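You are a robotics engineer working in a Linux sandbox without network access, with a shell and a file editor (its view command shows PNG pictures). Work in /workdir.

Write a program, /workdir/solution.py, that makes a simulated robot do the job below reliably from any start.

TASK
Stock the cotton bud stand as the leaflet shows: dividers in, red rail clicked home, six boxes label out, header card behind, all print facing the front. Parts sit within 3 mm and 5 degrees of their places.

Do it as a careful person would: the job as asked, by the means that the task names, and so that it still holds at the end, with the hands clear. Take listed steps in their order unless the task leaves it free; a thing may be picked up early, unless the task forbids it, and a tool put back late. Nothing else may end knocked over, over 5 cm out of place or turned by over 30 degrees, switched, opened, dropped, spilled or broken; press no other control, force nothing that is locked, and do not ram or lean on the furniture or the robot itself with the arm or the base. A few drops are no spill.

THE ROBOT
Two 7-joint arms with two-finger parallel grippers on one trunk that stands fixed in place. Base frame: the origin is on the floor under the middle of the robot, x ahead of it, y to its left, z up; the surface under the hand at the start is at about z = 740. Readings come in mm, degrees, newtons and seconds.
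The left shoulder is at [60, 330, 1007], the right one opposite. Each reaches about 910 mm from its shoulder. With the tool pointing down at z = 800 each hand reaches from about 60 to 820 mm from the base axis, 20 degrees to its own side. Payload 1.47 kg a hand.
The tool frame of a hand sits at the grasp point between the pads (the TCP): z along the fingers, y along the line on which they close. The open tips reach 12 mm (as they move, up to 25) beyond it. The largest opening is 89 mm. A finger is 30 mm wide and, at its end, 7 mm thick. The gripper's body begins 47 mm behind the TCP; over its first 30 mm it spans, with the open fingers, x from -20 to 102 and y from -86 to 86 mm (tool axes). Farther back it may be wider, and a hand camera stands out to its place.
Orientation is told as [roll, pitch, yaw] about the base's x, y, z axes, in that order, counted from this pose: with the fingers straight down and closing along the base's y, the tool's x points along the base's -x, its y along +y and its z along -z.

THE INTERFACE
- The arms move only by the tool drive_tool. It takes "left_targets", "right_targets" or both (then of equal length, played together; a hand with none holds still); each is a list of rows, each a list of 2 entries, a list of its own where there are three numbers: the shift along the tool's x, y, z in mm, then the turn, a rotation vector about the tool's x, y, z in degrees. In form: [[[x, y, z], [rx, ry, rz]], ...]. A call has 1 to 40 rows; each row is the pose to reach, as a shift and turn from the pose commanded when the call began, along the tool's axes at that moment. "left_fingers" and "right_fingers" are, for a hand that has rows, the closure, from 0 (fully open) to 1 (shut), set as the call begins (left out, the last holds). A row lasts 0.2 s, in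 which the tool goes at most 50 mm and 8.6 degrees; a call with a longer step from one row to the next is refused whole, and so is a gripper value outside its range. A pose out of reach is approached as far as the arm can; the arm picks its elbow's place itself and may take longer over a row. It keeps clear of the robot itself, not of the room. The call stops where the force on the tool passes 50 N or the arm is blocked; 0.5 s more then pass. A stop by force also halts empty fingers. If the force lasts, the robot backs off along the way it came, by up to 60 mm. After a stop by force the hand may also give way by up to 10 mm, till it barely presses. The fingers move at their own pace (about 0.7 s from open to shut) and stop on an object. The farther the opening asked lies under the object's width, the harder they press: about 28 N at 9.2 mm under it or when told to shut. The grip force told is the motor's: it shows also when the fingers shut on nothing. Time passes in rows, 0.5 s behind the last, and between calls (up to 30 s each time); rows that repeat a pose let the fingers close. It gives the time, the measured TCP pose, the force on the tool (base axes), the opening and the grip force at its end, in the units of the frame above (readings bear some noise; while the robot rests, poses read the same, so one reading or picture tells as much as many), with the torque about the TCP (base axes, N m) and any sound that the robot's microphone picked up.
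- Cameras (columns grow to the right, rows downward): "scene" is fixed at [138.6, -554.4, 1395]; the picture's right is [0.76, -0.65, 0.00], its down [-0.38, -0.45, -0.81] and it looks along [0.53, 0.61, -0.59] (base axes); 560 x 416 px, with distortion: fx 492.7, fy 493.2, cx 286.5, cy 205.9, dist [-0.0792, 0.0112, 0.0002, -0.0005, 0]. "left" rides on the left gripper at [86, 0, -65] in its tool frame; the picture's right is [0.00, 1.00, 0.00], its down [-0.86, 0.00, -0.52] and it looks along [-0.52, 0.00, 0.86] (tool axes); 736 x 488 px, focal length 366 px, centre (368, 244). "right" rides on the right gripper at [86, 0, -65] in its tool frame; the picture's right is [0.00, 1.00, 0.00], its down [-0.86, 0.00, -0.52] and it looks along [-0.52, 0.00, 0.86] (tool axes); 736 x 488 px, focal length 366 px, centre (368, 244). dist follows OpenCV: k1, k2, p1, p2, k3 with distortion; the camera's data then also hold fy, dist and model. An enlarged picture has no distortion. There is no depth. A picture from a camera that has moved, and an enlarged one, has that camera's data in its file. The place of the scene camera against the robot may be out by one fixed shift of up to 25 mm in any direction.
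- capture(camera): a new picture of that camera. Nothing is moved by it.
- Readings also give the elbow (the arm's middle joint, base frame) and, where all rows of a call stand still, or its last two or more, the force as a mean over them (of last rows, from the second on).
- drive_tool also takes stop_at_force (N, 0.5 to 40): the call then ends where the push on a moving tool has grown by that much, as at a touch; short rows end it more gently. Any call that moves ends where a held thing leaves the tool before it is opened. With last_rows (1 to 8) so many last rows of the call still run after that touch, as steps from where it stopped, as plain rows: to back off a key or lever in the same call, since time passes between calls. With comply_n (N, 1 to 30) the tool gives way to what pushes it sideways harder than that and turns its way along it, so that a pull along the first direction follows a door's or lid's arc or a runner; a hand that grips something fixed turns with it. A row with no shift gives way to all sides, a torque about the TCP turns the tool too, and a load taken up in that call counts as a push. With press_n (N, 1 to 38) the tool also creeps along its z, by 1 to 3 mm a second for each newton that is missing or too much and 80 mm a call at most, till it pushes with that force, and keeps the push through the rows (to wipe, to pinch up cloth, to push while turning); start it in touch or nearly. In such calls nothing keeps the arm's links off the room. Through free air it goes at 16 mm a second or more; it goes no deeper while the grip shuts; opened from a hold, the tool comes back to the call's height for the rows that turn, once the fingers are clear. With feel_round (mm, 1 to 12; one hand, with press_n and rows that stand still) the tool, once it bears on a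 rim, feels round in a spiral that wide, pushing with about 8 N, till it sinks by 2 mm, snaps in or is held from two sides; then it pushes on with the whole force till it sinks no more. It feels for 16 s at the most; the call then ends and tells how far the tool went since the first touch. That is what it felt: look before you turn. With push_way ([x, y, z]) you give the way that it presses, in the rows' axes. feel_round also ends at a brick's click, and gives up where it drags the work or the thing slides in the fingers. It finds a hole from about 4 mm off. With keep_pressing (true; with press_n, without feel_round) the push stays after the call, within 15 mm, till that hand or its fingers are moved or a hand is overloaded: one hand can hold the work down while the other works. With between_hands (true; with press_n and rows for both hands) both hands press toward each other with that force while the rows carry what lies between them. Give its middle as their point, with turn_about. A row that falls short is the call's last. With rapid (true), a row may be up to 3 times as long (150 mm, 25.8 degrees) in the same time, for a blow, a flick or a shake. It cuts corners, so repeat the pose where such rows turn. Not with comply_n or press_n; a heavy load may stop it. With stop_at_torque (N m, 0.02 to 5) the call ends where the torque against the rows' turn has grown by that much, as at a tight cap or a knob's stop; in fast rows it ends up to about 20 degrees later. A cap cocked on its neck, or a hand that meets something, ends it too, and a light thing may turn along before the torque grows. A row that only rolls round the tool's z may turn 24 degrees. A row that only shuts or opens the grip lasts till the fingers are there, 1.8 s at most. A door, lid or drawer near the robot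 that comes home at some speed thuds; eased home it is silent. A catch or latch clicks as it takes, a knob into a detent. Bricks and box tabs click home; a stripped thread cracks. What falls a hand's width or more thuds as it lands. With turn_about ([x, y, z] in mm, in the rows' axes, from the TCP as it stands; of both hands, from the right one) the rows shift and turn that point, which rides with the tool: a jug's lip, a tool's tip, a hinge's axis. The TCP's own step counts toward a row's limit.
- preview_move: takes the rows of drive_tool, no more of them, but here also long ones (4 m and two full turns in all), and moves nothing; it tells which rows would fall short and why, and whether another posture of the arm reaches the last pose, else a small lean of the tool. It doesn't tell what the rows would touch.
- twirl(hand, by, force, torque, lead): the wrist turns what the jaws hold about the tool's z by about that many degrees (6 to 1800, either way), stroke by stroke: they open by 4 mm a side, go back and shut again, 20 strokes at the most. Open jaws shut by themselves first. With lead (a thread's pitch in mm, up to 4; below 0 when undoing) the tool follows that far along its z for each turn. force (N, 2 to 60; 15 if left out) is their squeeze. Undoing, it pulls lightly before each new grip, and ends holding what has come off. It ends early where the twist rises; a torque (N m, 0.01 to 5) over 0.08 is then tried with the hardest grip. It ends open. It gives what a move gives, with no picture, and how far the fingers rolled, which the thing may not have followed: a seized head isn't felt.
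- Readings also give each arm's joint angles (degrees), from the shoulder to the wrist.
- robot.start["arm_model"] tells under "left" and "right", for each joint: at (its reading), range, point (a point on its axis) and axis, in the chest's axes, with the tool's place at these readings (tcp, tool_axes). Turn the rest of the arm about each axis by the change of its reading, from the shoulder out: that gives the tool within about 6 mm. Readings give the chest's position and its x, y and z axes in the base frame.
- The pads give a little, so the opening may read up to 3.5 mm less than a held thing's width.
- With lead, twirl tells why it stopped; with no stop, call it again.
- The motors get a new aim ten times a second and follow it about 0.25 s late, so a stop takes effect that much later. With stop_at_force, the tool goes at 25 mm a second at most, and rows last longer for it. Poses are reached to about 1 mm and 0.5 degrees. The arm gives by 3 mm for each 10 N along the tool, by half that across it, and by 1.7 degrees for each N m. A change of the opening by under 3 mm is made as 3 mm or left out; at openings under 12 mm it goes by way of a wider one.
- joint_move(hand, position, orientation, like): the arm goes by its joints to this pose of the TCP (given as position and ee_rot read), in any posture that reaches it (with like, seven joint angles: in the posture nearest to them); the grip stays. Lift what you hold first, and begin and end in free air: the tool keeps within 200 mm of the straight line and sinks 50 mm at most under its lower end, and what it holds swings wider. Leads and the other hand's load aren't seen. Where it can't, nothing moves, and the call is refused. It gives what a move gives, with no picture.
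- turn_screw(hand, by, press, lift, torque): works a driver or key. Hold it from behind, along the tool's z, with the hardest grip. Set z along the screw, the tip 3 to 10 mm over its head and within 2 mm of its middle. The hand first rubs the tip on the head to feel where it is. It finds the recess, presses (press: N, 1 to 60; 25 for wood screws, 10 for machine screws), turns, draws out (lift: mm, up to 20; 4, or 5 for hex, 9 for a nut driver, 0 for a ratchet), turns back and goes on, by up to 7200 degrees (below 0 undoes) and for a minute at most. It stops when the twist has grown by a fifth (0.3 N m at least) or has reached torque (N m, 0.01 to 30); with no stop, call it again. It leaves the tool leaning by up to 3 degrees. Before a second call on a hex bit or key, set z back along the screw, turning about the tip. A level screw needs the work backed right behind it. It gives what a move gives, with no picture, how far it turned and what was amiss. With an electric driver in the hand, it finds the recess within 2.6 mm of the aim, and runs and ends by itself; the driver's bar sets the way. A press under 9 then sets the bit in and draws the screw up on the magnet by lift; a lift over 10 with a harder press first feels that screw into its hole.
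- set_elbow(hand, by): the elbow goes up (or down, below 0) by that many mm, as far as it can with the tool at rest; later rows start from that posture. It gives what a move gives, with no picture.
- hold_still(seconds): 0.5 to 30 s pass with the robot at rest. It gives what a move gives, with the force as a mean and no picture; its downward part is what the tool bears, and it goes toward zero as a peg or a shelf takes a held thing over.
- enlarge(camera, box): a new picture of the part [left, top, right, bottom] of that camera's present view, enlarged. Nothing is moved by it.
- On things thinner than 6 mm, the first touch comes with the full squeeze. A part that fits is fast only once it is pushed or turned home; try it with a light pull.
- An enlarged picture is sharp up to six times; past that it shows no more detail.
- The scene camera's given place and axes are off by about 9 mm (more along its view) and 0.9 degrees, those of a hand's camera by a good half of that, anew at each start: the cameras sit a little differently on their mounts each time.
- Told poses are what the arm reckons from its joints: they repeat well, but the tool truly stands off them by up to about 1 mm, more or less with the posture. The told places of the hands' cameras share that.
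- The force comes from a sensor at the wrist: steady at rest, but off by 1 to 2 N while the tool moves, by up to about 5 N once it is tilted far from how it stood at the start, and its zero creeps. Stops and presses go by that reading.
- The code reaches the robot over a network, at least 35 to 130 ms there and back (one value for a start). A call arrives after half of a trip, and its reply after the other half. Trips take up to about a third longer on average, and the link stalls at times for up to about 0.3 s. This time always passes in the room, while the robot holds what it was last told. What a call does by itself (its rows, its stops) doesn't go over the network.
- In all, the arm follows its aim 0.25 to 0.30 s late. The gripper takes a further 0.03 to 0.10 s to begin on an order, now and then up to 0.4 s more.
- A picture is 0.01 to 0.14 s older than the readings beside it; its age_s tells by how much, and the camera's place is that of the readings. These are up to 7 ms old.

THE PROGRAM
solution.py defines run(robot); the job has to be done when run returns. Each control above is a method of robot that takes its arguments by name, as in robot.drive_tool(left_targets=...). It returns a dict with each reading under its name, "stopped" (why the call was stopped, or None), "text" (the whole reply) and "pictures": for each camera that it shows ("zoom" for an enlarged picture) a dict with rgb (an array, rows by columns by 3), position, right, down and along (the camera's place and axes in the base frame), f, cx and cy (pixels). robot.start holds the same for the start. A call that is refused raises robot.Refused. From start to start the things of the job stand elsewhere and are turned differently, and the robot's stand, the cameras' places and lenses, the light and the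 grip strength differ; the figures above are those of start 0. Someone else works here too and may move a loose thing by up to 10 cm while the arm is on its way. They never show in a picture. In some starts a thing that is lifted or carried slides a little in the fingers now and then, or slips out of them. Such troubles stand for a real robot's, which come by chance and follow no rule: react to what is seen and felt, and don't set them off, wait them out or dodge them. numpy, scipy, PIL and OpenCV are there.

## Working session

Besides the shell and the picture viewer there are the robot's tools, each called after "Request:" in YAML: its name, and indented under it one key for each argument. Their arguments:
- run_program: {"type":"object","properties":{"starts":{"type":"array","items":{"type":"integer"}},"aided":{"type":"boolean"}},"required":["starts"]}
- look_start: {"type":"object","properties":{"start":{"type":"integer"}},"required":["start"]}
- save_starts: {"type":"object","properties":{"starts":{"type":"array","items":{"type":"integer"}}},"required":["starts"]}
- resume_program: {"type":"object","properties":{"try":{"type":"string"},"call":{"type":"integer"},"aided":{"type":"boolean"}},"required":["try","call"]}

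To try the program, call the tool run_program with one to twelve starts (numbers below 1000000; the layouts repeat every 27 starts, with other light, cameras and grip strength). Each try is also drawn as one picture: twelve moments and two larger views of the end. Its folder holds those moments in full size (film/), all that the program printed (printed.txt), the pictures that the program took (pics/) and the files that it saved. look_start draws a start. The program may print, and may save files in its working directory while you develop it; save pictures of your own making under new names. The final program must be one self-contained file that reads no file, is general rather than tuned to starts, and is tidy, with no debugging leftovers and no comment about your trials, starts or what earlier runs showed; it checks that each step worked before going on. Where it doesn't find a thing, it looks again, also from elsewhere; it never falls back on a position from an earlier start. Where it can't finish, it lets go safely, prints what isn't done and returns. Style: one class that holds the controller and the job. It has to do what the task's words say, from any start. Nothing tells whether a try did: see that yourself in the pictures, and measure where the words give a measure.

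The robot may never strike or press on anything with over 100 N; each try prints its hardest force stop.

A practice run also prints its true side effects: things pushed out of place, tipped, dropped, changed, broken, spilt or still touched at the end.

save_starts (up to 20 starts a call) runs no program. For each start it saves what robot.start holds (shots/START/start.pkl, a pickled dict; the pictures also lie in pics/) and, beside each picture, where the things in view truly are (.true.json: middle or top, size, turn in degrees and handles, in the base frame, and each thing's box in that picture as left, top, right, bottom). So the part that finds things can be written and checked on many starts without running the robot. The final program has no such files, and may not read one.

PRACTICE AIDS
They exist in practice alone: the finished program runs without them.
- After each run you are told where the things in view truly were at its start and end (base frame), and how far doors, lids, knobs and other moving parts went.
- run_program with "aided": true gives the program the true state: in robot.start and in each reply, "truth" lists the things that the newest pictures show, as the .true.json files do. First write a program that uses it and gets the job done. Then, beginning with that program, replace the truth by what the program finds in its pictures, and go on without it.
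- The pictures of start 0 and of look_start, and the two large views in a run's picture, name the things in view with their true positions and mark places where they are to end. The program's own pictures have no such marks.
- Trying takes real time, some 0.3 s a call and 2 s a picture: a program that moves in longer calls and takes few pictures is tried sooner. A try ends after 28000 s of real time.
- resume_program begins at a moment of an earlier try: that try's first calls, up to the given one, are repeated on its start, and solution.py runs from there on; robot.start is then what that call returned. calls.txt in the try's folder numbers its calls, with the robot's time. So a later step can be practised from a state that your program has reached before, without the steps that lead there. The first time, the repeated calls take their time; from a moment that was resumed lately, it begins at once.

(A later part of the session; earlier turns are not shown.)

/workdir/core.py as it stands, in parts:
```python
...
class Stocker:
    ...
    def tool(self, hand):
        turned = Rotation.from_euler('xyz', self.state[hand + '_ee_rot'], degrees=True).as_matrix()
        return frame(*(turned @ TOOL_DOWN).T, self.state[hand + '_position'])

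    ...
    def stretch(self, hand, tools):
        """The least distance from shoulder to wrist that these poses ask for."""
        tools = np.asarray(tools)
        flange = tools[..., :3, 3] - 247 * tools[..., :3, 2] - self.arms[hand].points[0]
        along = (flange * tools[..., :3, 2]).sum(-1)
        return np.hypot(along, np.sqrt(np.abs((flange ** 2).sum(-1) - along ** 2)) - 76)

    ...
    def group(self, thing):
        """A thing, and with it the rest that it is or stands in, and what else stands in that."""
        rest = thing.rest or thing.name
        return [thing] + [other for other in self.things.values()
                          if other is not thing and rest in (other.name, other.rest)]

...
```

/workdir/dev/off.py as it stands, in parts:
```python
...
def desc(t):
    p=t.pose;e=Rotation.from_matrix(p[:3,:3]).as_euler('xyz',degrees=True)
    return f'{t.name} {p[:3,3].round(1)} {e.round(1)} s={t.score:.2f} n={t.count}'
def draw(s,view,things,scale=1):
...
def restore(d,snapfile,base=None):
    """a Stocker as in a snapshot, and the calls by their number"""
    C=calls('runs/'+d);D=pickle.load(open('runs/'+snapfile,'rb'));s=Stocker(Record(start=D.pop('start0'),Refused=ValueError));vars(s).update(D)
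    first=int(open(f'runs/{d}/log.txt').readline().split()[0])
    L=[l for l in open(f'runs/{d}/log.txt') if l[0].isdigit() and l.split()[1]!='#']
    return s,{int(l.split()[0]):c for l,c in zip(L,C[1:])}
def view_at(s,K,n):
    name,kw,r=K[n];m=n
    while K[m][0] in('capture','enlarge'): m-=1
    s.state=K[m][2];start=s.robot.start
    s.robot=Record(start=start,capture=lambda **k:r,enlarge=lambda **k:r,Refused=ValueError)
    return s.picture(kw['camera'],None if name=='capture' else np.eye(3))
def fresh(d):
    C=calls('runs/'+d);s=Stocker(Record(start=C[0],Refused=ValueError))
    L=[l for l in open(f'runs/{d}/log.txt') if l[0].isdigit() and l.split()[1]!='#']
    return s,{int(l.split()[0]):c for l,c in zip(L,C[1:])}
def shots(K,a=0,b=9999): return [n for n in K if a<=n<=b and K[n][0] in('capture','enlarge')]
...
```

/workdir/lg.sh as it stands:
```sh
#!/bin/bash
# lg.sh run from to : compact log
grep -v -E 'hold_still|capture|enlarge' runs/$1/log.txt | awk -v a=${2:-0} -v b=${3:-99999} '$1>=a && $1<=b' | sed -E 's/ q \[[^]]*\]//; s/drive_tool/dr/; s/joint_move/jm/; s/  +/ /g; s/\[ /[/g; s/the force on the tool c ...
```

```bash
cd /workdir && W=240 ./lg.sh 034_start54 78 112 | head -60; grep -A8 -m1 Traceback runs/034_start54/log.txt;  W=240 ./lg.sh 034_start74 78 112 | head -50
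```

```text
78 dr right t 146.5 [612.1, 54.6, 810.2] [0.1, 1.8, 177.4] F [0.0, -0.2, 0.3] w 18.1 0.0 
79 dr right t 149.5 [609.7, 54.8, 866.3] [0.1, 1.8, 177.4] F [-0.2, -0.5, -0.4] w 18.1 0.1 
82 # stand 14 [stand [637.7 109.7 739.6] [0.1 -0.1 -92.6] s=0.93 n=925] [-0.62 0.84 1.33 -0.09 0.04 0.05]
82 # check [right divider [633.6 52.4 745.8] [-0.1 -0.1 -2.7] s=0.92 n=158] [0.19 0.11 0.13 -0.06 -0.01 -0.04] 0.0
82 # plan card left 1.12 42 4 [0. 0. 172.61 180. 0. 0. ]
83 dr right t 153.5 [609.2, 55.7, 898.8] [0.1, 1.8, 177.4] F [0.2, 0.0, 0.0] w 18.1 0.0 
84 jm right t 155.4 [562.7, -48.1, 1022.4] [-7.4, -9.3, 112.9] F [0.3, 0.1, 0.4] w 18.1 0.1 
85 jm right t 157.1 [475.7, -145.2, 1083.4] [10.7, -24.7, 42.7] F [0.6, 0.1, 0.6] w 18.1 0.1 
86 dr right t 158.9 [477.0, -145.4, 1084.0] [10.7, -24.7, 42.8] F [0.6, 0.5, 0.8] w 88.8 0.0 
87 dr left t 160.7 [480.4, 365.3, 1081.2] [-20.2, -22.2, -33.1] F [0.2, 1.7, 0.9] w 24.0 0.1 
88 jm left t 163.0 [566.3, 456.0, 1040.8] [8.9, -11.5, -117.7] F [0.0, 0.6, 0.4] w 24.0 0.0 
89 jm left t 165.2 [642.9, 543.4, 981.8] [0.0, 0.0, 162.6] F [-0.3, 0.0, 0.2] w 24.0 0.1 
91 # close look [card [642.2 543.6 745.4] [0.4 0. -17.3] s=0.90 n=64] [card rest [637. 523.9 739.7] [0.1 0. -17.3] s=0.89 n=52] [left divider [629.2 505.9 745.6] [0.1 -0. -17.4] s=0.83 n=101]
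92 dr left t 167.4 [642.7, 543.3, 981.5] [0.0, 0.0, 162.7] F [-0.2, 0.1, 0.1] w 24.0 0.1 
93 dr left t 171.4 [642.2, 543.9, 917.9] [0.0, 0.0, 162.7] F [-0.2, 0.0, 0.2] w 24.0 0.1 
94 dr left t 172.9 [642.2, 544.2, 918.1] [-0.2, 0.0, 162.7] F [0.0, 0.8, 0.2] w 4.1 25.4 
95 dr left t 174.2 [642.5, 543.6, 925.3] [-0.2, 0.0, 162.7] F [0.1, 0.5, -0.6] w 4.1 25.8 
96 dr left t 178.0 [601.6, 556.4, 945.9] [0.0, 14.3, 162.7] F [-0.1, 0.5, -0.3] w 4.1 25.7 
97 dr left t 182.1 [703.5, 524.0, 945.9] [0.0, 14.4, 162.7] F [-0.4, 0.8, 0.0] w 4.1 25.6 
98 dr left t 183.5 [703.7, 524.9, 943.9] [0.1, 14.5, 162.7] F [-2.3, 0.4, 6.3] w 4.1 25.7 
98 # Traceback (most recent call last):
100 dr left t 188.5 [704.0, 524.3, 999.2] [0.1, 14.5, 162.8] F [-0.4, 0.2, -0.2] w 4.1 25.2 
101 dr left t 191.8 [666.8, 502.9, 1058.4] [0.1, 14.5, 162.8] F [-0.2, 0.3, -0.1] w 4.1 25.9 
101 # Traceback (most recent call last):
103 dr left t 198.3 [634.8, 168.5, 1005.2] [-0.1, 0.0, 177.5] F [-0.4, 0.2, -0.6] w 4.1 25.3 
104 jm right t 199.5 [425.5, -113.0, 1052.3] [5.3, -29.8, 39.0] F [0.9, 0.2, 1.1] w 88.8 0.0 
107 # stand 14 [stand [637.2 111.3 739.8] [0. 0. -92.5] s=0.86 n=1382] [-0.15 0.39 0.97 -0.06 0.14 0.03]
107 # measured [stand [637.2 111.3 739.8] [0. 0. -92.5] s=0.99 n=2944] [card [625.6 169.2 827.2] [0.3 4. -2.4] s=0.89 n=143] [-8.99 0.38 -5.3 0.18 3.96 0.13]
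108 dr left t 202.2 [630.7, 170.1, 1011.1] [0.0, 4.0, 177.5] F [-0.1, -0.1, -0.4] w 4.1 26.0 
109 dr left t 204.2 [631.0, 170.1, 985.8] [0.0, 3.9, 177.5] F [-0.3, 0.0, -0.3] w 4.1 25.2 
112 # stand 14 [stand [637.3 111.2 739.7] [0. 0. -92.5] s=0.89 n=1335] [-0.47 0.43 1.05 -0.05 0.16 0.02]
112 # measured [stand [637.3 111.1 739.7] [-0. 0. -92.5] s=0.99 n=2944] [card [634.6 170.5 807.8] [0.3 0. -2.4] s=0.86 n=142] [0.04 0.32 -0.26 0.09 0.07 0.01]
98 # Traceback (most recent call last):
  File "solution.py", line 1429, in slide_card
    self.move('left', pose @ plan.grasp.tool, pace)
    ~~~~~~~~~^^^^^^^^^^^^^^^^^^^^^^^^^^^^^^^^^^^^^^
  File "solution.py", line 463, in move
    self.arrive(hand, goal, self.drive(hand, goal, pace, touch, opening))
    ~~~~~~~~~~~^^^^^^^^^^^^^^^^^^^^^^^^^^^^^^^^^^^^^^^^^^^^^^^^^^^^^^^^^^
  File "solution.py", line 468, in arrive
    raise RuntimeError(f'the {hand} hand did not get through')
80 # stand 14 [stand [697.2 -2.6 740.4] [-0. 0. -83.9] s=0.98 n=945] [-1.22 0.5 -0.12 0.09 0.11 -0.04]
80 # check [right divider [701.7 -60. 746.4] [-0.2 -0.1 6.1] s=0.88 n=165] [-0.06 0.03 0.01 -0.25 -0.1 -0.07] 0.0
80 # plan card left 1.08 42 4 [0. 0. 172.61 180. 0. 0. ]
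81 dr right t 152.7 [676.7, -61.9, 899.5] [-1.2, 2.9, -174.0] F [-0.2, 0.4, -0.3] w 18.0 0.2 
82 jm right t 155.6 [540.2, -257.5, 1078.8] [16.3, -23.6, 36.5] F [-0.6, 0.8, 0.1] w 18.0 0.1 
83 dr right t 157.8 [540.5, -257.8, 1078.4] [16.4, -23.5, 36.6] F [-0.5, 0.5, 0.0] w 88.7 0.1 
84 dr left t 159.6 [541.3, 251.1, 1078.0] [-16.3, -24.0, -36.6] F [-0.1, 0.1, -0.2] w 24.1 0.1 
85 jm left t 162.7 [675.3, 440.9, 982.3] [-0.1, -0.2, -164.8] F [0.1, -0.2, 0.3] w 24.1 0.0 
87 # close look [card [674.3 440.1 745.8] [0.2 0.2 15.1] s=0.75 n=54] [card rest [680.3 420.8 740.2] [0. 0. 15.1] s=0.91 n=51] [left divider [683.5 401.3 745.6] [-0. 0. 15.1] s=0.84 n=101]
88 dr left t 164.9 [675.1, 440.7, 982.2] [-0.1, -0.2, -164.7] F [0.0, -0.4, 0.2] w 24.1 0.0 
89 dr left t 168.9 [674.8, 440.1, 918.4] [-0.1, -0.2, -164.7] F [-0.3, -0.5, 0.0] w 24.1 0.1 
90 dr left t 170.3 [674.7, 440.5, 918.5] [-0.4, -0.2, -164.6] F [-0.8, 0.8, 0.4] w 4.1 25.7 
91 dr left t 171.5 [674.3, 440.7, 926.5] [-0.3, -0.3, -164.7] F [-0.2, 0.1, -0.5] w 4.1 25.6 
92 dr left t 175.3 [633.7, 429.1, 946.1] [0.0, 14.5, -165.0] F [0.3, 0.1, -0.6] w 4.1 26.2 
93 dr left t 179.5 [735.5, 456.5, 954.4] [0.1, 14.1, -165.1] F [-5.4, -1.2, 10.1] w 4.1 25.7 
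93 # Traceback (most recent call last):
95 dr left t 184.5 [736.2, 456.7, 1006.1] [0.1, 14.6, -165.0] F [-0.1, -0.4, -0.6] w 4.1 25.7 
95 # hand over [0. 0. 172.61 180. 0. 0. ] [-39.46 0. 46.3 0. 135. 0. ]
96 jm right t 188.2 [399.9, -329.7, 1160.2] [0.1, 0.2, -180.0] F [-0.3, 0.0, -0.2] w 88.7 0.2 
97 dr right t 190.0 [400.1, -329.6, 1160.1] [0.1, 0.2, -180.0] F [-0.5, 0.0, -0.2] w 23.5 0.2 
98 dr left t 192.2 [679.5, 440.9, 1029.8] [0.1, 14.5, -165.0] F [0.0, -0.4, -0.7] w 4.1 26.0 
98 # Traceback (most recent call last):
99 # hand over [0. 0. 172.61 180. 0. 0. ] [-39.46 0. 46.3 0. 135. 0. ]
100 dr right t 195.5 [400.1, -329.6, 1160.1] [0.1, 0.2, -180.0] F [-0.2, 0.1, 0.0] w 23.5 0.0 
101 dr left t 196.8 [650.5, 433.3, 1029.8] [0.1, 14.6, -165.0] F [-0.1, -0.3, -0.5] w 4.1 26.0 
102 dr left t 201.8 [459.8, 50.0, 1114.6] [34.9, -28.2, -108.3] F [0.3, 0.0, -1.3] w 4.1 25.8 
103 jm right t 204.7 [456.2, -129.3, 1136.0] [-30.4, -10.2, 95.9] F [-0.9, 0.2, -0.3] w 23.5 0.1 
104 dr right t 205.9 [456.5, -98.7, 1119.3] [-30.4, -10.0, 96.0] F [-0.8, 0.0, 0.0] w 23.5 0.1 
105 dr right t 207.1 [457.0, -69.7, 1119.9] [-30.4, -10.1, 96.0] F [-1.2, 0.2, -0.1] w 23.5 0.1 
108 # measured [stand [697.2 -2.6 740.4] [-0. 0. -83.9] s=0.99 n=2937] [card [533.3 -61.6 988.1] [-37.4 33.5 66.7] s=0.83 n=66] [-13.21 -0.09 -10.69 -0.06 6.85 -0.33]
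109 dr right t 209.6 [457.8, -70.4, 1118.1] [-30.6, -4.4, 92.0] F [-0.8, -0.1, -0.3] w 23.5 0.1 
110 dr right t 212.2 [472.8, -67.2, 1091.4] [-30.6, -4.4, 92.1] F [-0.6, 0.0, -0.5] w 23.5 0.0 stopped in row 10 (right hand): TOUCH
111 dr right t 213.4 [472.8, -67.2, 1091.8] [-30.6, -4.4, 92.1] F [-0.8, 0.0, -0.5] w 23.5 0.0 
112 dr right t 215.2 [456.9, -70.1, 1117.9] [-30.6, -4.4, 92.1] F [-0.9, 0.1, -0.3] w 23.5 0.0 
112 # Traceback (most recent call last):
```

```bash
cd /workdir && export OMP_NUM_THREADS=1 OPENBLAS_NUM_THREADS=1 && python - <<'E'
from dev.off import *
for d,n in (('034_start54',101),('034_start74',98)):
    s,K=fresh(d);name,kw,r=K[n];print(kw['left_targets'][-1],len(kw['left_targets']));print(r['text'][-400:]);print(r['left_joint angles'],K[n-1][2]['left_position'],r['left_position'])
    s.state=r;print(s.stretch('left',s.tool('left')))
E
grep -n -B12 -A12 'Traceback' runs/034_start61/log.txt | grep -v -E 'hold_still|capture|enlarge|File|~~|\^\^' | cut -c1-250 | head -70
```

```text
[[-13.630503113610644, 30.856708455767148, -64.77546508211333], [0.02512248086923981, -0.09983088692971716, -0.09696727505183708]] 7
0.7, -24.7, 42.8]
right_wrist_force: [0.9, 0.4, 1.0]
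right_ft_torque: [-0.13, 0.14, 0.04]
right_grip_width: 88.8
right_grip_force: 0.0
right_joint angles: [14.5, -18.1, 0.2, 123.1, 24.3, 60.3, 140.1]
right_elbow: [19.9, -340.1, 1302.0]
left joints allow a turn about the tool's z of: [140.0, -220.0]
chest position: [-0.0, -0.0, 1007.0]
chest axes: [[1.0, 0.0, 0.0], [0.0, 1.0, 0.0], [0.0, 0.0, 1.0]]
[-21.4, 21.5, 3.3, 77.7, 7.8, 69.3, -37.7] [704.0, 524.3, 999.2] [666.8, 502.9, 1058.4]
575.9684691935232
[[-51.64723664512053, 0.13079305959738008, -37.51555743174731], [0.024784482743013442, 0.30016855448945157, -0.09635634624881916]] 6
 [0.1, 0.2, -180.0]
right_wrist_force: [-0.2, 0.2, -0.1]
right_ft_torque: [-0.04, -0.04, 0.0]
right_grip_width: 23.5
right_grip_force: 0.0
right_joint angles: [0.7, -23.8, -0.4, 108.2, -0.2, 95.4, 0.3]
right_elbow: [-9.8, -331.0, 1296.1]
left joints allow a turn about the tool's z of: [190.0, -180.0]
chest position: [0.1, 0.0, 1007.0]
chest axes: [[1.0, 0.0, 0.0], [0.0, 1.0, 0.0], [0.0, 0.0, 1.0]]
[-9.2, 18.6, -0.7, 87.1, -1.2, 59.8, 5.6] [736.3, 456.7, 1006.1] [679.5, 440.9, 1029.8]
550.6437669007865
368-303   drive_tool right t 584.3 [593.8, 225.1, 835.0] [13.5, 21.7, -83.3] q [39, 54, 9, 67, 3, 35, -53] F [0.0, -0.1, -0.4] w 42.8 16.6  
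369-304   drive_tool right t 585.7 [593.2, 224.7, 835.0] [13.7, 21.6, -83.1] q [39, 54, 9, 68, 3, 35, -53] F [2.0, -0.8, -0.3] w 42.8 16.8  
370-305   drive_tool right t 586.7 [593.0, 224.8, 835.0] [13.8, 21.6, -83.1] q [39, 54, 9, 68, 2, 35, -53] F [2.3, -1.0, 1.4] w 42.8 16.7  
371-306   drive_tool right t 588.2 [593.0, 225.2, 834.8] [13.9, 21.6, -83.1] q [39, 54, 9, 68, 2, 34, -53] F [0.8, -1.0, 0.1] w 42.8 16.7 stopped in row 3 (right hand): the force on the tool changed by as muc 
372-306 # stopped 1.81 [ 0.08  2.    6.4  12.49 -0.16  0.03]
373-307   drive_tool right t 589.8 [592.2, 224.8, 835.2] [13.2, 21.9, -83.3] q [39, 54, 9, 68, 3, 35, -53] F [0.0, -0.2, -0.2] w 65.2 0.1  
374-308   drive_tool right t 592.2 [584.5, 210.0, 871.2] [13.2, 21.9, -83.3] q [37, 47, 10, 74, 3, 36, -54] F [-0.2, -0.2, -0.4] w 65.2 0.1  
378-311 # stand 14 [stand [653.4 116.5 741.1] [  0.1  -0.2 -88.3] s=0.67 n=821] [-0.72  1.07 -0.9   0.07  0.03 -0.04]
379-311 # check [box 1 [605.7 230.9 762.7] [  5.4   0.1 -88.4] s=0.77 n=337] [-0.55 -0.6   3.85  5.45  0.25 -0.15] 2.86
380:311 # Traceback (most recent call last):
382-    self.fill(slot)
385-    return self.insert(slot)
388-    raise RuntimeError(f'the {part.name} does not sit in its place')
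389-RuntimeError: the box 1 does not sit in its place
390-
392-313   drive_tool right t 599.3 [584.3, 209.8, 930.5] [13.2, 21.9, -83.3] q [37, 43, 10, 70, 3, 43, -52] F [0.0, -0.2, -0.3] w 65.2 0.0  
--
522-412 # stand 14 [stand [653.9 117.9 740.1] [  0.    0.  -88.1] s=0.80 n=2208] [-0.39  0.67  0.83 -0.02  0.13  0.06]
523-412 # measured [stand [653.9 118.  740.1] [ -0.    0.  -88.1] s=0.97 n=2965] [card [727.3 118.5 904.9] [ 12.6  -2.  -88.3] s=0.86 n=109] [-1.41  1.29  0.15  0.31  0.1  -0.18]
524-413   drive_tool left t 778.5 [687.8, 126.7, 1074.1] [12.9, -23.9, -92.9] q [-1, 24, 16, 77, 16, 64, 98] F [0.0, -0.2, -0.5] w 4.0 25.5  
525-414   drive_tool left t 783.9 [724.5, 128.6, 985.4] [-0.4, -24.2, -87.6] q [2, 45, 15, 54, 13, 77, 102] F [0.0, 0.4, -0.8] w 4.0 25.3  
529-417 # stand 14 [stand [653.9 117.8 740. ] [ -0.    0.  -88.2] s=0.84 n=2166] [-0.37  1.19  0.7   0.05  0.11  0.14]
530-417 # measured [stand [654.  117.8 740.1] [ -0.    0.1 -88.1] s=0.97 n=2965] [card [725.2 118.4 831.2] [ -0.   -2.  -88.1] s=0.85 n=41] [ 0.48  0.09 18.69  0.01  0.15 -0.14]
531-418   drive_tool left t 787.5 [724.7, 126.7, 982.9] [-0.5, -24.0, -87.6] q [2, 46, 15, 53, 13, 76, 102] F [0.1, 0.0, -0.4] w 4.0 25.7 stopped in row 5 (left hand): the force on the tool changed by as much 
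532:418 # Traceback (most recent call last):
534-    self.move(hand, mouth, pace=4, touch=8)
537-    self.arrive(hand, goal, self.drive(hand, goal, pace, touch, opening))
540-    raise RuntimeError(f'the {hand} hand did not get through')
541-RuntimeError: the left hand did not get through
542-
544-420   drive_tool left t 791.2 [722.9, 158.2, 1030.7] [-0.5, -23.9, -87.5] q [0, 46, 14, 45, 13, 86, 102] F [0.4, 0.3, -1.1] w 4.0 26.0  
```

```bash
cd /workdir && export OMP_NUM_THREADS=1 OPENBLAS_NUM_THREADS=1 && grep -A12 '^101 # Traceback' runs/034_start54/log.txt | grep -v -E '~~|\^\^' | head -9; W=220 ./lg.sh 034_start61 285 345 | head -60;  cat > t.py <<'E'
from dev.off import *
import glob
d='034_start61'
sn=sorted(int(f.split('snap')[1][:-4]) for f in glob.glob(f'runs/{d}/snap*.pkl'))
print(sn)
s,K=restore(d,f'{d}/snap{min(n for n in sn if n>417)}.pkl')
ims=[]
for n in (416,417,310,311):
    v=view_at(s,K,n)
    ims.append(draw(s,v,[s.things['card']],1) if n>400 else rgb(s,v))
ims=[cv2.resize(i,(736,488)) for i in ims]
cv2.imwrite('o.png',np.vstack([np.hstack(ims[:2]),np.hstack(ims[2:])]))
E
python t.py
```

```text
101 # Traceback (most recent call last):
  File "solution.py", line 662, in pass_along
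    self.move(hand, pose, pace=12)
  File "solution.py", line 463, in move
    self.arrive(hand, goal, self.drive(hand, goal, pace, touch, opening))
  File "solution.py", line 468, in arrive
    raise RuntimeError(f'the {hand} hand did not get through')
RuntimeError: the left hand did not get through

285 jm right t 542.0 [618.8, -63.8, 876.8] [-9.4, 1.9, 171.6] F [-0.1, -0.1, -0.3] w 65.2 0.2 
286 jm right t 544.9 [673.3, -230.9, 874.4] [-0.1, 21.7, -109.8] F [0.0, -0.2, -0.4] w 65.2 0.0 
287 dr right t 546.3 [712.1, -212.6, 857.7] [0.0, 22.0, -109.7] F [-0.3, -0.5, -0.2] w 65.2 0.1 
289 # close look [box 1 [720.5 -191.6 740.7] [-0.2 -0. -109.7] s=0.94 n=120]
290 dr right t 548.3 [713.1, -213.2, 857.9] [0.1, 22.0, -109.8] F [-0.1, -0.3, -0.4] w 65.2 0.0 
291 dr right t 551.5 [718.4, -195.9, 814.1] [0.1, 22.0, -109.7] F [-0.1, -0.2, -0.2] w 65.2 0.1 
292 dr right t 553.4 [718.4, -195.9, 814.3] [0.1, 22.0, -109.7] F [0.1, -0.1, -0.2] w 42.8 17.0 
293 dr right t 554.6 [718.8, -196.0, 828.1] [0.1, 22.0, -109.7] F [0.0, -0.1, -1.1] w 42.8 16.8 
294 dr right t 560.7 [577.2, -145.3, 924.3] [0.1, 22.0, -109.7] F [0.0, -0.2, -1.3] w 42.8 17.0 
295 dr right t 565.9 [596.5, 225.2, 934.6] [10.8, 21.7, -84.3] F [0.0, -0.3, -1.2] w 42.8 16.4 
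298 # stand 14 [stand [654. 116.3 740.3] [0.2 -0.2 -88.3] s=0.83 n=828] [-0.18 0.15 -0.24 0. 0.01 -0.03]
298 # measured [stand [653.9 116.5 740.4] [0.1 -0.2 -88.3] s=0.97 n=2965] [box 1 [608.5 230. 863.2] [9.7 -0.5 -88.3] s=0.80 n=266] [0.32 -0.27 1.25 -0.3 -0.52 0.12]
299 dr right t 570.2 [593.6, 225.7, 932.3] [13.4, 21.7, -83.3] F [-0.2, -0.3, -1.1] w 42.8 16.4 
300 dr right t 572.0 [593.7, 225.7, 912.6] [13.4, 21.7, -83.3] F [-0.1, -0.3, -1.0] w 42.8 17.1 
301 dr right t 572.8 [593.8, 225.7, 913.0] [13.4, 21.7, -83.3] F [-0.1, -0.3, -1.1] w 42.8 16.5 
302 dr right t 581.3 [594.3, 225.2, 853.0] [13.4, 21.8, -83.3] F [-0.1, -0.1, -1.2] w 42.8 16.6 
303 dr right t 584.3 [593.8, 225.1, 835.0] [13.5, 21.7, -83.3] F [0.0, -0.1, -0.4] w 42.8 16.6 
304 dr right t 585.7 [593.2, 224.7, 835.0] [13.7, 21.6, -83.1] F [2.0, -0.8, -0.3] w 42.8 16.8 
305 dr right t 586.7 [593.0, 224.8, 835.0] [13.8, 21.6, -83.1] F [2.3, -1.0, 1.4] w 42.8 16.7 
306 dr right t 588.2 [593.0, 225.2, 834.8] [13.9, 21.6, -83.1] F [0.8, -1.0, 0.1] w 42.8 16.7 stopped in row 3 (right hand): TOUCH
306 # stopped 1.81 [0.08 2. 6.4 12.49 -0.16 0.03]
307 dr right t 589.8 [592.2, 224.8, 835.2] [13.2, 21.9, -83.3] F [0.0, -0.2, -0.2] w 65.2 0.1 
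308 dr right t 592.2 [584.5, 210.0, 871.2] [13.2, 21.9, -83.3] F [-0.2, -0.2, -0.4] w 65.2 0.1 
311 # stand 14 [stand [653.4 116.5 741.1] [0.1 -0.2 -88.3] s=0.67 n=821] [-0.72 1.07 -0.9 0.07 0.03 -0.04]
311 # check [box 1 [605.7 230.9 762.7] [5.4 0.1 -88.4] s=0.77 n=337] [-0.55 -0.6 3.85 5.45 0.25 -0.15] 2.86
311 # Traceback (most recent call last):
313 dr right t 599.3 [584.3, 209.8, 930.5] [13.2, 21.9, -83.3] F [0.0, -0.2, -0.3] w 65.2 0.0 
314 jm right t 602.0 [576.6, 24.4, 1031.5] [-22.9, 3.2, 159.9] F [-0.1, -0.3, -0.3] w 65.2 0.1 
315 jm right t 604.7 [491.7, -135.9, 1078.5] [10.7, -25.1, 42.6] F [0.2, -0.5, -0.5] w 65.2 0.1 
316 dr right t 606.1 [491.8, -135.7, 1078.7] [10.6, -25.1, 42.7] F [-0.1, -0.4, -0.3] w 88.9 0.1 
317 dr left t 607.2 [500.1, 375.6, 1079.9] [-20.2, -22.6, -31.8] F [-0.1, 0.1, -0.4] w 88.9 0.1 
318 jm left t 609.7 [587.5, 279.5, 1056.9] [6.2, -11.1, -144.9] F [0.3, 0.2, -0.4] w 88.9 0.0 
319 jm left t 612.1 [641.8, 132.0, 1015.5] [0.3, -9.3, 110.6] F [0.2, 0.2, -0.3] w 88.9 0.1 
322 jm left t 615.6 [553.2, 113.9, 1008.8] [23.9, -3.2, 13.7] F [-0.3, -0.1, 0.1] w 88.9 0.0 
325 jm left t 621.5 [504.5, 168.9, 1051.4] [-31.3, 0.1, 148.5] F [-0.1, 0.3, -0.1] w 88.9 0.0 
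326 jm left t 625.1 [431.9, 210.3, 1031.9] [36.7, 15.8, -76.8] F [-0.4, 0.1, 0.0] w 88.9 0.1 
329 jm left t 627.8 [501.6, 281.5, 1019.2] [8.0, 8.4, -52.0] F [-0.3, -0.1, -0.6] w 88.9 0.0 
330 jm left t 629.3 [584.0, 353.7, 1009.5] [-21.1, -4.4, -31.6] F [0.2, 0.3, -0.9] w 88.9 0.1 
333 jm left t 632.1 [649.3, 290.6, 1012.3] [-11.2, 0.4, -85.3] F [-0.2, 0.2, -0.2] w 88.9 0.1 
336 jm left t 635.2 [584.9, 195.7, 1038.5] [9.3, 18.1, -51.7] F [0.0, 0.2, 0.0] w 88.9 0.0 
338 # check [box 1 [608.8 231.1 761.7] [7.6 0. -88.3] s=0.83 n=1331] [-0.17 2.28 3.44 7.6 0.04 -0.09] 5.9
338 # slid? [box 1 [671. 183.1 739.3] [-0. 0. 91.8] s=0.46 n=235]
338 # slid? [box 1 [608.7 189.1 741.3] [-0.1 -0. 91.4] s=0.44 n=759]
338 # slid? [box 1 [609.3 228.9 740.9] [0.1 -0. -89.1] s=0.42 n=1071]
338 # slid? [box 1 [608.7 175.6 741.2] [-0. -0. 90.4] s=0.36 n=736]
338 # slid? [box 1 [642.5 189.8 740.2] [-0. 0. 173.1] s=0.23 n=554]
338 # slid? [box 1 [668.4 290.2 739.1] [0.1 0. -89. ] s=0.21 n=699]
338 # slid? [box 1 [628.3 284.4 741.3] [-0.1 0. 91.3] s=0.20 n=1154]
338 # slid? [box 1 [625.7 284.5 739. ] [0. 0. -88.6] s=0.20 n=1194]
338 # slid? [box 1 [613.8 82.6 739.9] [-0. 0. -89.9] s=0.18 n=288]
338 # slid? [box 1 [729.1 169.3 740. ] [0. -0. -75.9] s=0.08 n=264]
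338 # slid? [box 1 [718.4 199.8 740. ] [0. 0. -90.] s=0.06 n=168]
338 # slid? [box 1 [681.6 279.4 740. ] [-0. 0. 90.4] s=0.03 n=474]
338 # fallen? [box 1 [609.3 231.2 761.8] [8. 0.1 -88.2] s=0.82 n=1290]
338 # plan box 1 left 4.36 15 43 [0. 0. 84.44 0. 180. 0. ]
339 jm right t 650.7 [400.5, -329.5, 1159.8] [0.2, -0.1, -180.0] F [-0.2, 0.0, -0.3] w 88.9 0.2 
340 dr left t 652.2 [584.9, 195.7, 1038.4] [9.3, 18.1, -51.7] F [-0.1, 0.1, -0.2] w 64.8 0.0 
341 jm left t 654.0 [562.5, 229.5, 882.4] [8.1, 0.1, -88.0] F [0.1, -0.1, 0.0] w 64.8 0.1 
342 dr left t 655.2 [592.4, 230.5, 882.3] [8.0, 0.1, -87.9] F [-0.1, -0.1, -0.1] w 64.8 0.1 
344 # close look [box 1 [609.1 231.1 762. ] [7.9 -0.1 -88.2] s=0.92 n=160]
[0, 47, 81, 138, 175, 201, 226, 253, 282, 313, 364, 393, 419, 448, 455]
```

View /workdir/o.png

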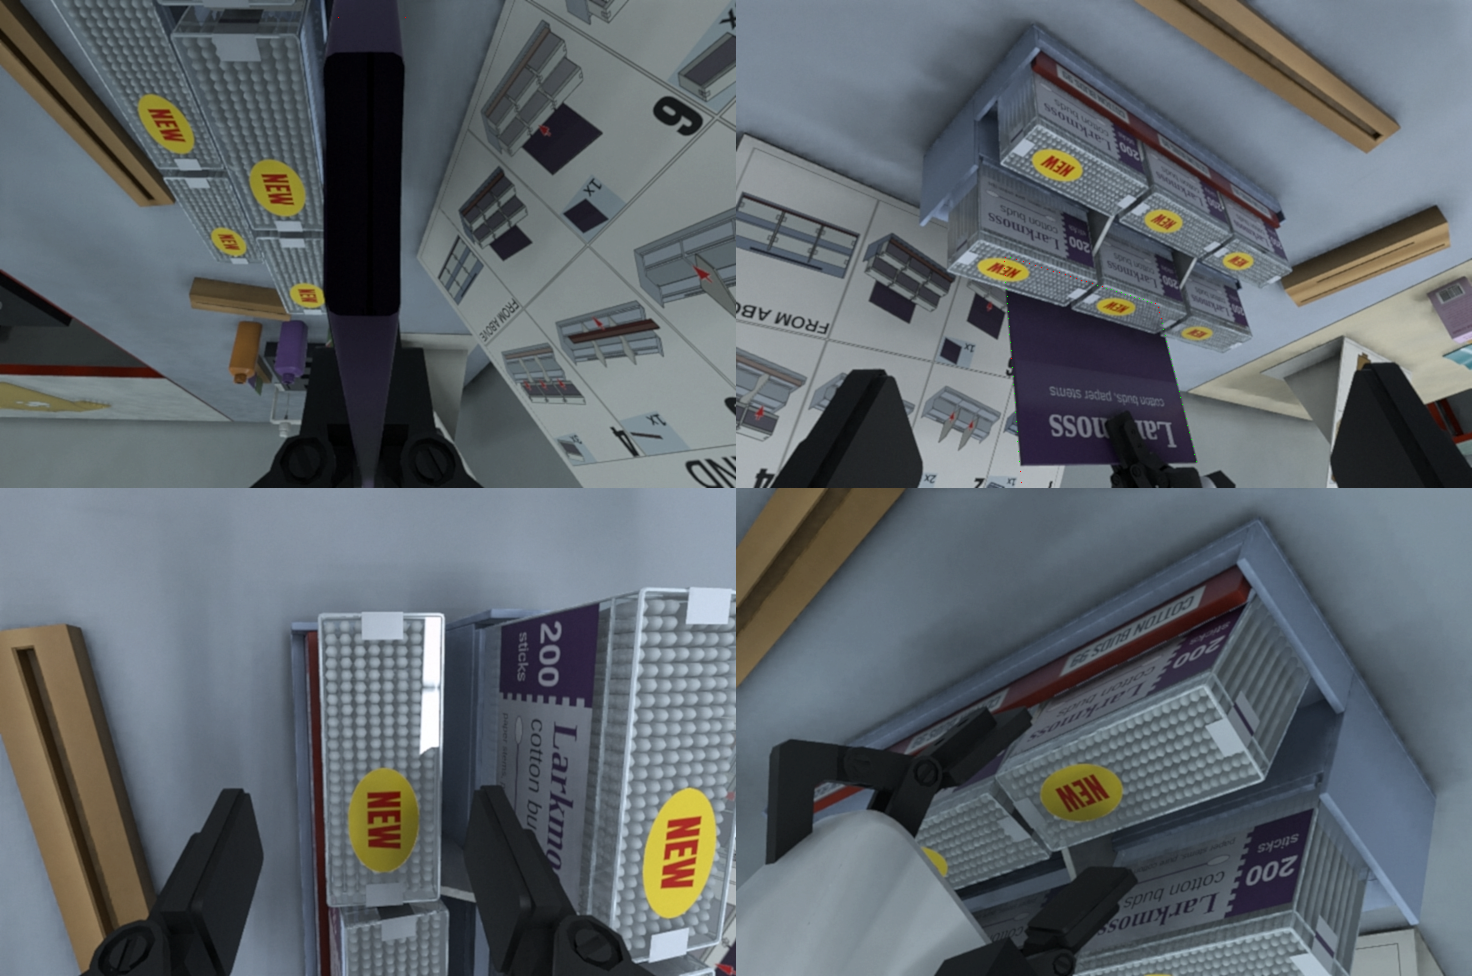

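```bash
cd /workdir && W=200 ./lg.sh 034_start64 136 260 | grep -E '#' | grep -v -E 'slid\?.*s=0\.[0-5]' | head -40; echo; W=200 ./lg.sh 034_start71 385 460 | grep -E '#'| grep -v -E 'slid\?.*s=0\.[0-5]' | head -30; echo;  W=200 ./lg.sh 034_start63 | grep -E '#|held thing'| grep -v -E 'slid\?.*s=0\.[0-5]|# stand' | grep -A40 'held thing' | head -50
```

```text
142 # close look [rail [465.3 60.8 745.3] [1.4 -0. -91.9] s=0.47 n=73] [rail rest [465.3 59.6 739.7] [-0.1 -0. -91.9] s=0.89 n=40]
142 # Traceback (most recent call last):
169 # slid? [rail [465.6 120.1 744.6] [-2.6 -0. -91.9] s=0.75 n=687] [rail rest [466.7 107.4 739.5] [0. 0. -91.9] s=0.73 n=600]
169 # plan rail right 1.95 15 6 [0. 0. 41.72 0. 180. 0. ]
175 # close look [rail [467.7 133.2 744.7] [0.3 -0. -91.9] s=0.47 n=73] [rail rest [466.9 107.3 739.5] [0.1 0. -91.9] s=0.88 n=36]
175 # Traceback (most recent call last):
203 # slid? [rail [463.6 88.1 744.3] [-4.2 -0. -91.9] s=0.74 n=745] [rail rest [465.1 60.3 739.2] [0.2 -0.1 -91.9] s=0.89 n=646]
203 # plan rail right 1.95 15 6 [0. 0. 41.72 0. 180. 0. ]
209 # close look [rail [466.7 104.5 744.4] [0.2 -0. -91.9] s=0.49 n=76] [rail rest [465.3 60.4 739.7] [0.2 -0. -91.8] s=0.88 n=35]
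209 # Traceback (most recent call last):
236 # slid? [rail [463.1 60.5 744.3] [-3.9 0. -91.9] s=0.84 n=747] [rail rest [464.1 23.5 739.3] [0.2 -0. -91.9] s=0.77 n=630]
236 # plan rail right 1.95 15 6 [0. 0. 41.72 0. 180. 0. ]
242 # close look [rail [465.1 60.4 744.7] [0.3 0.1 -91.9] s=0.67 n=73] [rail rest [464. 23.7 739.6] [0.2 0.1 -91.8] s=0.88 n=36]
252 # stand 14 [stand [669.1 41. 740.2] [0.1 0.1 -99.7] s=0.89 n=565] [-0.29 0.17 0.18 -0.05 0.05 -0.04]
252 # measured [stand [669.1 41.1 740.2] [0.1 0. -99.8] s=0.99 n=2907] [rail [593.8 49.5 793.5] [0.8 -3.6 -99.9] s=0.94 n=188] [0.49 0.7 -0.42 0.79 -0.31 -0.07]
258 # stand 14 [stand [669.2 40.9 740.1] [0.1 0. -99.7] s=0.89 n=533] [-0.22 0.1 0.41 -0.06 0.07 -0.07]
258 # measured [stand [669.2 41. 740.1] [0.2 0. -99.7] s=0.99 n=2907] [rail [599.1 48.8 771.7] [0.6 -3.4 -99.7] s=0.93 n=185] [-0.08 0.34 0.48 0.38 0.14 0.11]

386 # stand 14 [stand [661.4 -9.6 739.8] [0.2 -0.1 -89.5] s=0.77 n=1432] [-0.09 0.77 1.16 -0.03 -0.04 -0.03]
386 # check [box 1 [617.4 -125.1 759.4] [-0. -0.1 -89.7] s=0.89 n=298] [0.1 -1.19 1.27 -0.14 0.1 -0.19] 2.92
386 # plan card left 3.83 42 4 [-3.23 0. 176.64 169.14 0. 61.56]
396 # close look [card [750.8 396.8 771.3] [-0.2 -14.5 -28.3] s=0.91 n=83] [card rest [645.5 428.9 739.8] [0.2 -0. -28.2] s=0.86 n=30]
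406 # stand 14 [stand [660.6 -7.5 739.6] [0.2 0. -89.3] s=0.85 n=2598] [-0.25 -0.3 0.21 -0.07 0.1 -0.16]
406 # measured [stand [660.5 -7.6 739.7] [0.2 0. -89.3] s=0.99 n=2885] [card [733.2 -7.7 905.4] [12.5 -2. -89.3] s=0.90 n=120] [-3.02 1.07 0.74 0.3 0.05 -0.09]
411 # stand 14 [stand [660.3 -7.6 739.7] [0.1 0.1 -89.3] s=0.84 n=2477] [-0.93 0.46 -0.29 0.03 0.15 -0.18]
411 # measured [stand [660.4 -7.7 739.8] [0. 0.1 -89.2] s=0.99 n=2885] [card [731.3 -9.7 812.8] [0.1 -2. -89.3] s=0.81 n=79] [0.73 -0.12 0.12 -0.03 -0.1 -0.03]
421 # stopped 0.71 [0.37 0.21 0.71 0.07 -0.04 -0.21]
426 # stand 14 [stand [659.8 -7.7 739.6] [-0. 0.1 -89.4] s=0.83 n=2633] [-0.59 0.36 -0.42 0.06 0.13 -0.03]
426 # check [card [732.2 -7.2 774.2] [-1.5 0.1 -89.6] s=0.64 n=105] [-0.23 1.07 -1.44 -1.48 0.11 -0.1 ] 0.0
426 # Traceback (most recent call last):
449 # check [card [731.8 -7.7 775.8] [-1.6 -0. -89.5] s=0.92 n=436] [0.92 0.22 -0.04 -1.65 -0.1 -0.1 ] 0.07
454 # stand 14 [stand [660.6 -8.4 739.8] [0.1 -0. -89.4] s=0.85 n=2956] [-0.94 1.56 -0.36 0.15 0.17 -0.06]
454 # check [box 5 [686.1 -8.2 806.5] [0.1 -0. -88.9] s=0.78 n=269] [0.14 0.71 0.65 0.04 0.1 0.46] 2.68
454 # check [box 2 [684.8 106.3 806.1] [0. -0.1 -89.2] s=0.81 n=259] [0.7 0.61 0.39 0.03 0.02 0.22] 2.05
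454 # check [box 3 [687.4 -123.1 806.9] [0.2 -0.1 -89.4] s=0.81 n=383] [-0.04 0.79 0.88 0.2 -0.01 0.06] 2.9
454 # check [box 4 [615.3 -9.3 758.7] [-0.1 -0.3 -89.5] s=0.94 n=372] [0.39 -1.55 0.84 -0.09 -0.18 -0.13] 4.0
454 # check [box 6 [614.3 106. 758.6] [0.1 -0.1 -89.4] s=0.95 n=390] [0.2 -1.35 0.92 0.1 0.01 -0.03] 4.0
454 # check [box 1 [616.6 -124.5 759.2] [-0.5 -0.1 -89.5] s=0.90 n=390] [0.56 -1.42 1.13 -0.46 -0.01 -0.06] 4.0
454 # check [card [731.5 -7.9 775.8] [-1.6 0.1 -89.2] s=0.91 n=60] [0.24 -0.28 -0.09 -1.58 0.15 0.2 ] 0.0

291 dr left t 513.0 [599.5, 278.4, 865.7] [0.1, 0.0, -88.7] F [-0.3, -0.2, -0.1] w 36.7 0.0 stopped in row 5 (left hand): the held thing left the tool; the comman 
291 # Traceback (most recent call last):
316 # fallen? [box 5 [584.8 292.3 761.6] [-90.2 -0. 96.3] s=0.84 n=1343]
316 # plan box 5 left 8.46 34 76 [-3.71 -8.9 38. 41.77 -100.84 -100.84]
323 # close look [box 5 [586. 292.5 763.7] [-93.1 -0.5 96.1] s=0.68 n=164]
333 # plan box 5 left 6.79 26 43 [22.29 0. 73.44 180. 0. 0. ]
340 # close look [box 5 [333.3 223.8 792.9] [36.5 -89.5 88.6] s=0.41 n=161]
340 # Traceback (most recent call last):
366 # fallen? [box 5 [326.6 217.6 793.2] [-33.7 -89.7 174.6] s=0.76 n=1108]
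366 # plan box 5 left 3.57 42 43 [12.22 0. 62.83 0. -135. 0. ]
373 # close look [box 5 [327.9 218.6 796. ] [-157.9 -88.2 -62. ] s=0.76 n=120]
383 # plan box 5 left 3.82 18 43 [0. 0. 81.44 180. 0. 0. ]
392 # close look [box 5 [360.2 161.8 740.5] [0. -0. -86.8] s=0.93 n=161]
402 # measured [stand [684. 42.8 739.7] [0.1 0.1 -86.7] s=0.95 n=2958] [box 5 [642.2 39.5 862. ] [8. -0.2 -86.8] s=0.89 n=364] [-0.14 -0. 0.9 -0.24 -0.22 -0.04]
410 # stopped 1.29 [0.27 0.78 4.32 8.23 -0.1 -0.08]
415 # check [box 5 [640.5 39.7 758.7] [-0.2 -0.1 -86.8] s=0.83 n=329] [0.33 -0.14 1.01 -0.39 -0.21 0.01] 2.71
415 # plan box 3 right 4.63 18 43 [2.31 0. 81.06 0. -165. 0. ]
423 # close look [box 3 [482.9 -251.6 740.4] [-0.2 0.2 95.3] s=0.93 n=136]
433 # measured [stand [682.8 43.3 739.8] [0.3 0.1 -86.8] s=0.95 n=2958] [box 3 [634.1 154. 861.5] [7.8 -0.1 -87. ] s=0.82 n=314] [0.79 -0.6 0.85 -0.21 -0.2 -0.08]
441 # stopped 1.82 [0.36 0.47 4.85 8.21 0.12 0.06]
446 # check [box 3 [633.5 153.8 758.5] [1.7 -0.4 -86.8] s=0.82 n=366] [1.8 0.69 0.33 1.48 -0.39 -0.08] 2.4
446 # plan box 4 right 4.18 18 43 [-1.56 0. 81.14 179.56 0. 12.56]
452 # close look [box 4 [773. -282.7 740.7] [-0.2 -0.1 -8.4] s=0.92 n=148]
462 # measured [stand [683.9 44. 739.9] [0.1 0. -86.8] s=0.95 n=2958] [box 4 [647. -74.3 861.2] [8.1 -0.2 -86.5] s=0.86 n=342] [0.12 0.35 0.06 0.01 -0.3 0.15]
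470 # stopped 1.07 [-0.38 0.7 4.09 8.13 -0.03 0.15]
475 # check [box 4 [646.4 -73.4 758.7] [-0.1 -0.1 -86.8] s=0.93 n=398] [-0.31 -0.16 0.86 -0.13 -0.16 -0.03] 3.0
475 # plan card left 3.92 42 4 [-3.23 0. 176.64 169.14 0. 61.56]
484 # close look [card [844.1 477.8 771.8] [-0.3 -15.4 2.6] s=0.92 n=90] [card rest [737. 451.9 739.2] [0.1 0.1 2.6] s=0.86 n=32]
494 # measured [stand [684.7 44.1 739.7] [0.3 0.1 -86.7] s=0.95 n=2958] [card [757.3 48.5 905.2] [12.6 -1.2 -86.7] s=0.91 n=128] [-2.95 1.96 0.02 0.45 0.9 -0.31]
499 # measured [stand [684. 43.9 739.6] [0.1 0.1 -86.7] s=0.95 n=2958] [card [755.9 44.4 812.7] [0.4 -1.9 -86.8] s=0.80 n=88] [1.03 0.02 0.15 -0.02 -0.15 -0.12]
509 # stopped 0.31 [-0.67 0.58 0.31 0.11 0.08 -0.24]
514 # check [card [754.2 48.6 774.3] [-1.9 0.3 -86.8] s=0.74 n=107] [-0.77 -0.25 -1.08 -1.84 0.2 -0.13] 0.0
521 # check [box 2 [708.5 43. 806.6] [-0. 0.1 -86.8] s=0.80 n=263] [0.56 0.11 0.51 -0.12 0.18 -0.04] 2.57
521 # check [box 1 [702.1 158.1 806.3] [-0. 0. -86.9] s=0.87 n=257] [0.41 0.31 0.35 -0.12 0.11 -0.12] 2.0
521 # check [box 6 [714.6 -71.1 807.2] [0.4 -0.2 -86.8] s=0.83 n=371] [-0.28 -0.25 0.91 0.31 -0.08 -0.02] 2.86
521 # check [box 5 [640.3 39.7 758.7] [0.1 -0. -86.6] s=0.91 n=428] [-0.06 0.35 0.69 0.03 0.04 0.18] 4.0
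521 # check [box 3 [632.3 153.9 758.7] [0.3 -0. -86.7] s=0.95 n=390] [0.51 -1.22 0.84 0.19 0.07 0.01] 4.0
521 # check [box 4 [647.1 -74.6 758.5] [0.5 -0. -86.7] s=0.91 n=446] [-0.64 0.68 0.34 0.37 0.05 0.04] 4.0
521 # check [card [754.4 46.2 776.2] [-1.6 0.1 -86.6] s=0.88 n=60] [-0.11 -0.29 0.02 -1.67 0.2 0.12] 0.0
```

```bash
cd /workdir && export OMP_NUM_THREADS=1 OPENBLAS_NUM_THREADS=1 && cat > t.py <<'E'
from dev.off import *
import glob
d='034_start64'
sn=sorted(int(f.split('snap')[1][:-4]) for f in glob.glob(f'runs/{d}/snap*.pkl'))
print(sn)
s,K=restore(d,f'{d}/snap{max(n for n in sn if n<142)}.pkl')
ims=[];G=s.group(s.things['rail']);print([desc(g) for g in G])
ns=[142]+shots(K,143,169);print(ns)
for n in ns[:4]:
    v=view_at(s,K,n)
    ims.append(draw(s,v,G,2))
ims=[cv2.resize(i,(920,610),interpolation=cv2.INTER_AREA) for i in ims]
cv2.imwrite('o.png',np.vstack([np.hstack(ims[:2]),np.hstack(ims[2:])]))
E
python t.py
```

```text
[0, 47, 82, 134, 144, 177, 211, 275, 332, 340, 386, 415, 443, 474, 505, 541, 548]
['rail [464.1  60.8 744.9] [ -0.7  -0.  -91.8] s=0.96 n=279', 'rail rest [464.1  60.4 739.6] [ -0.1   0.  -91.9] s=0.86 n=293']
[142, 152, 155, 158, 162, 166, 169]
```

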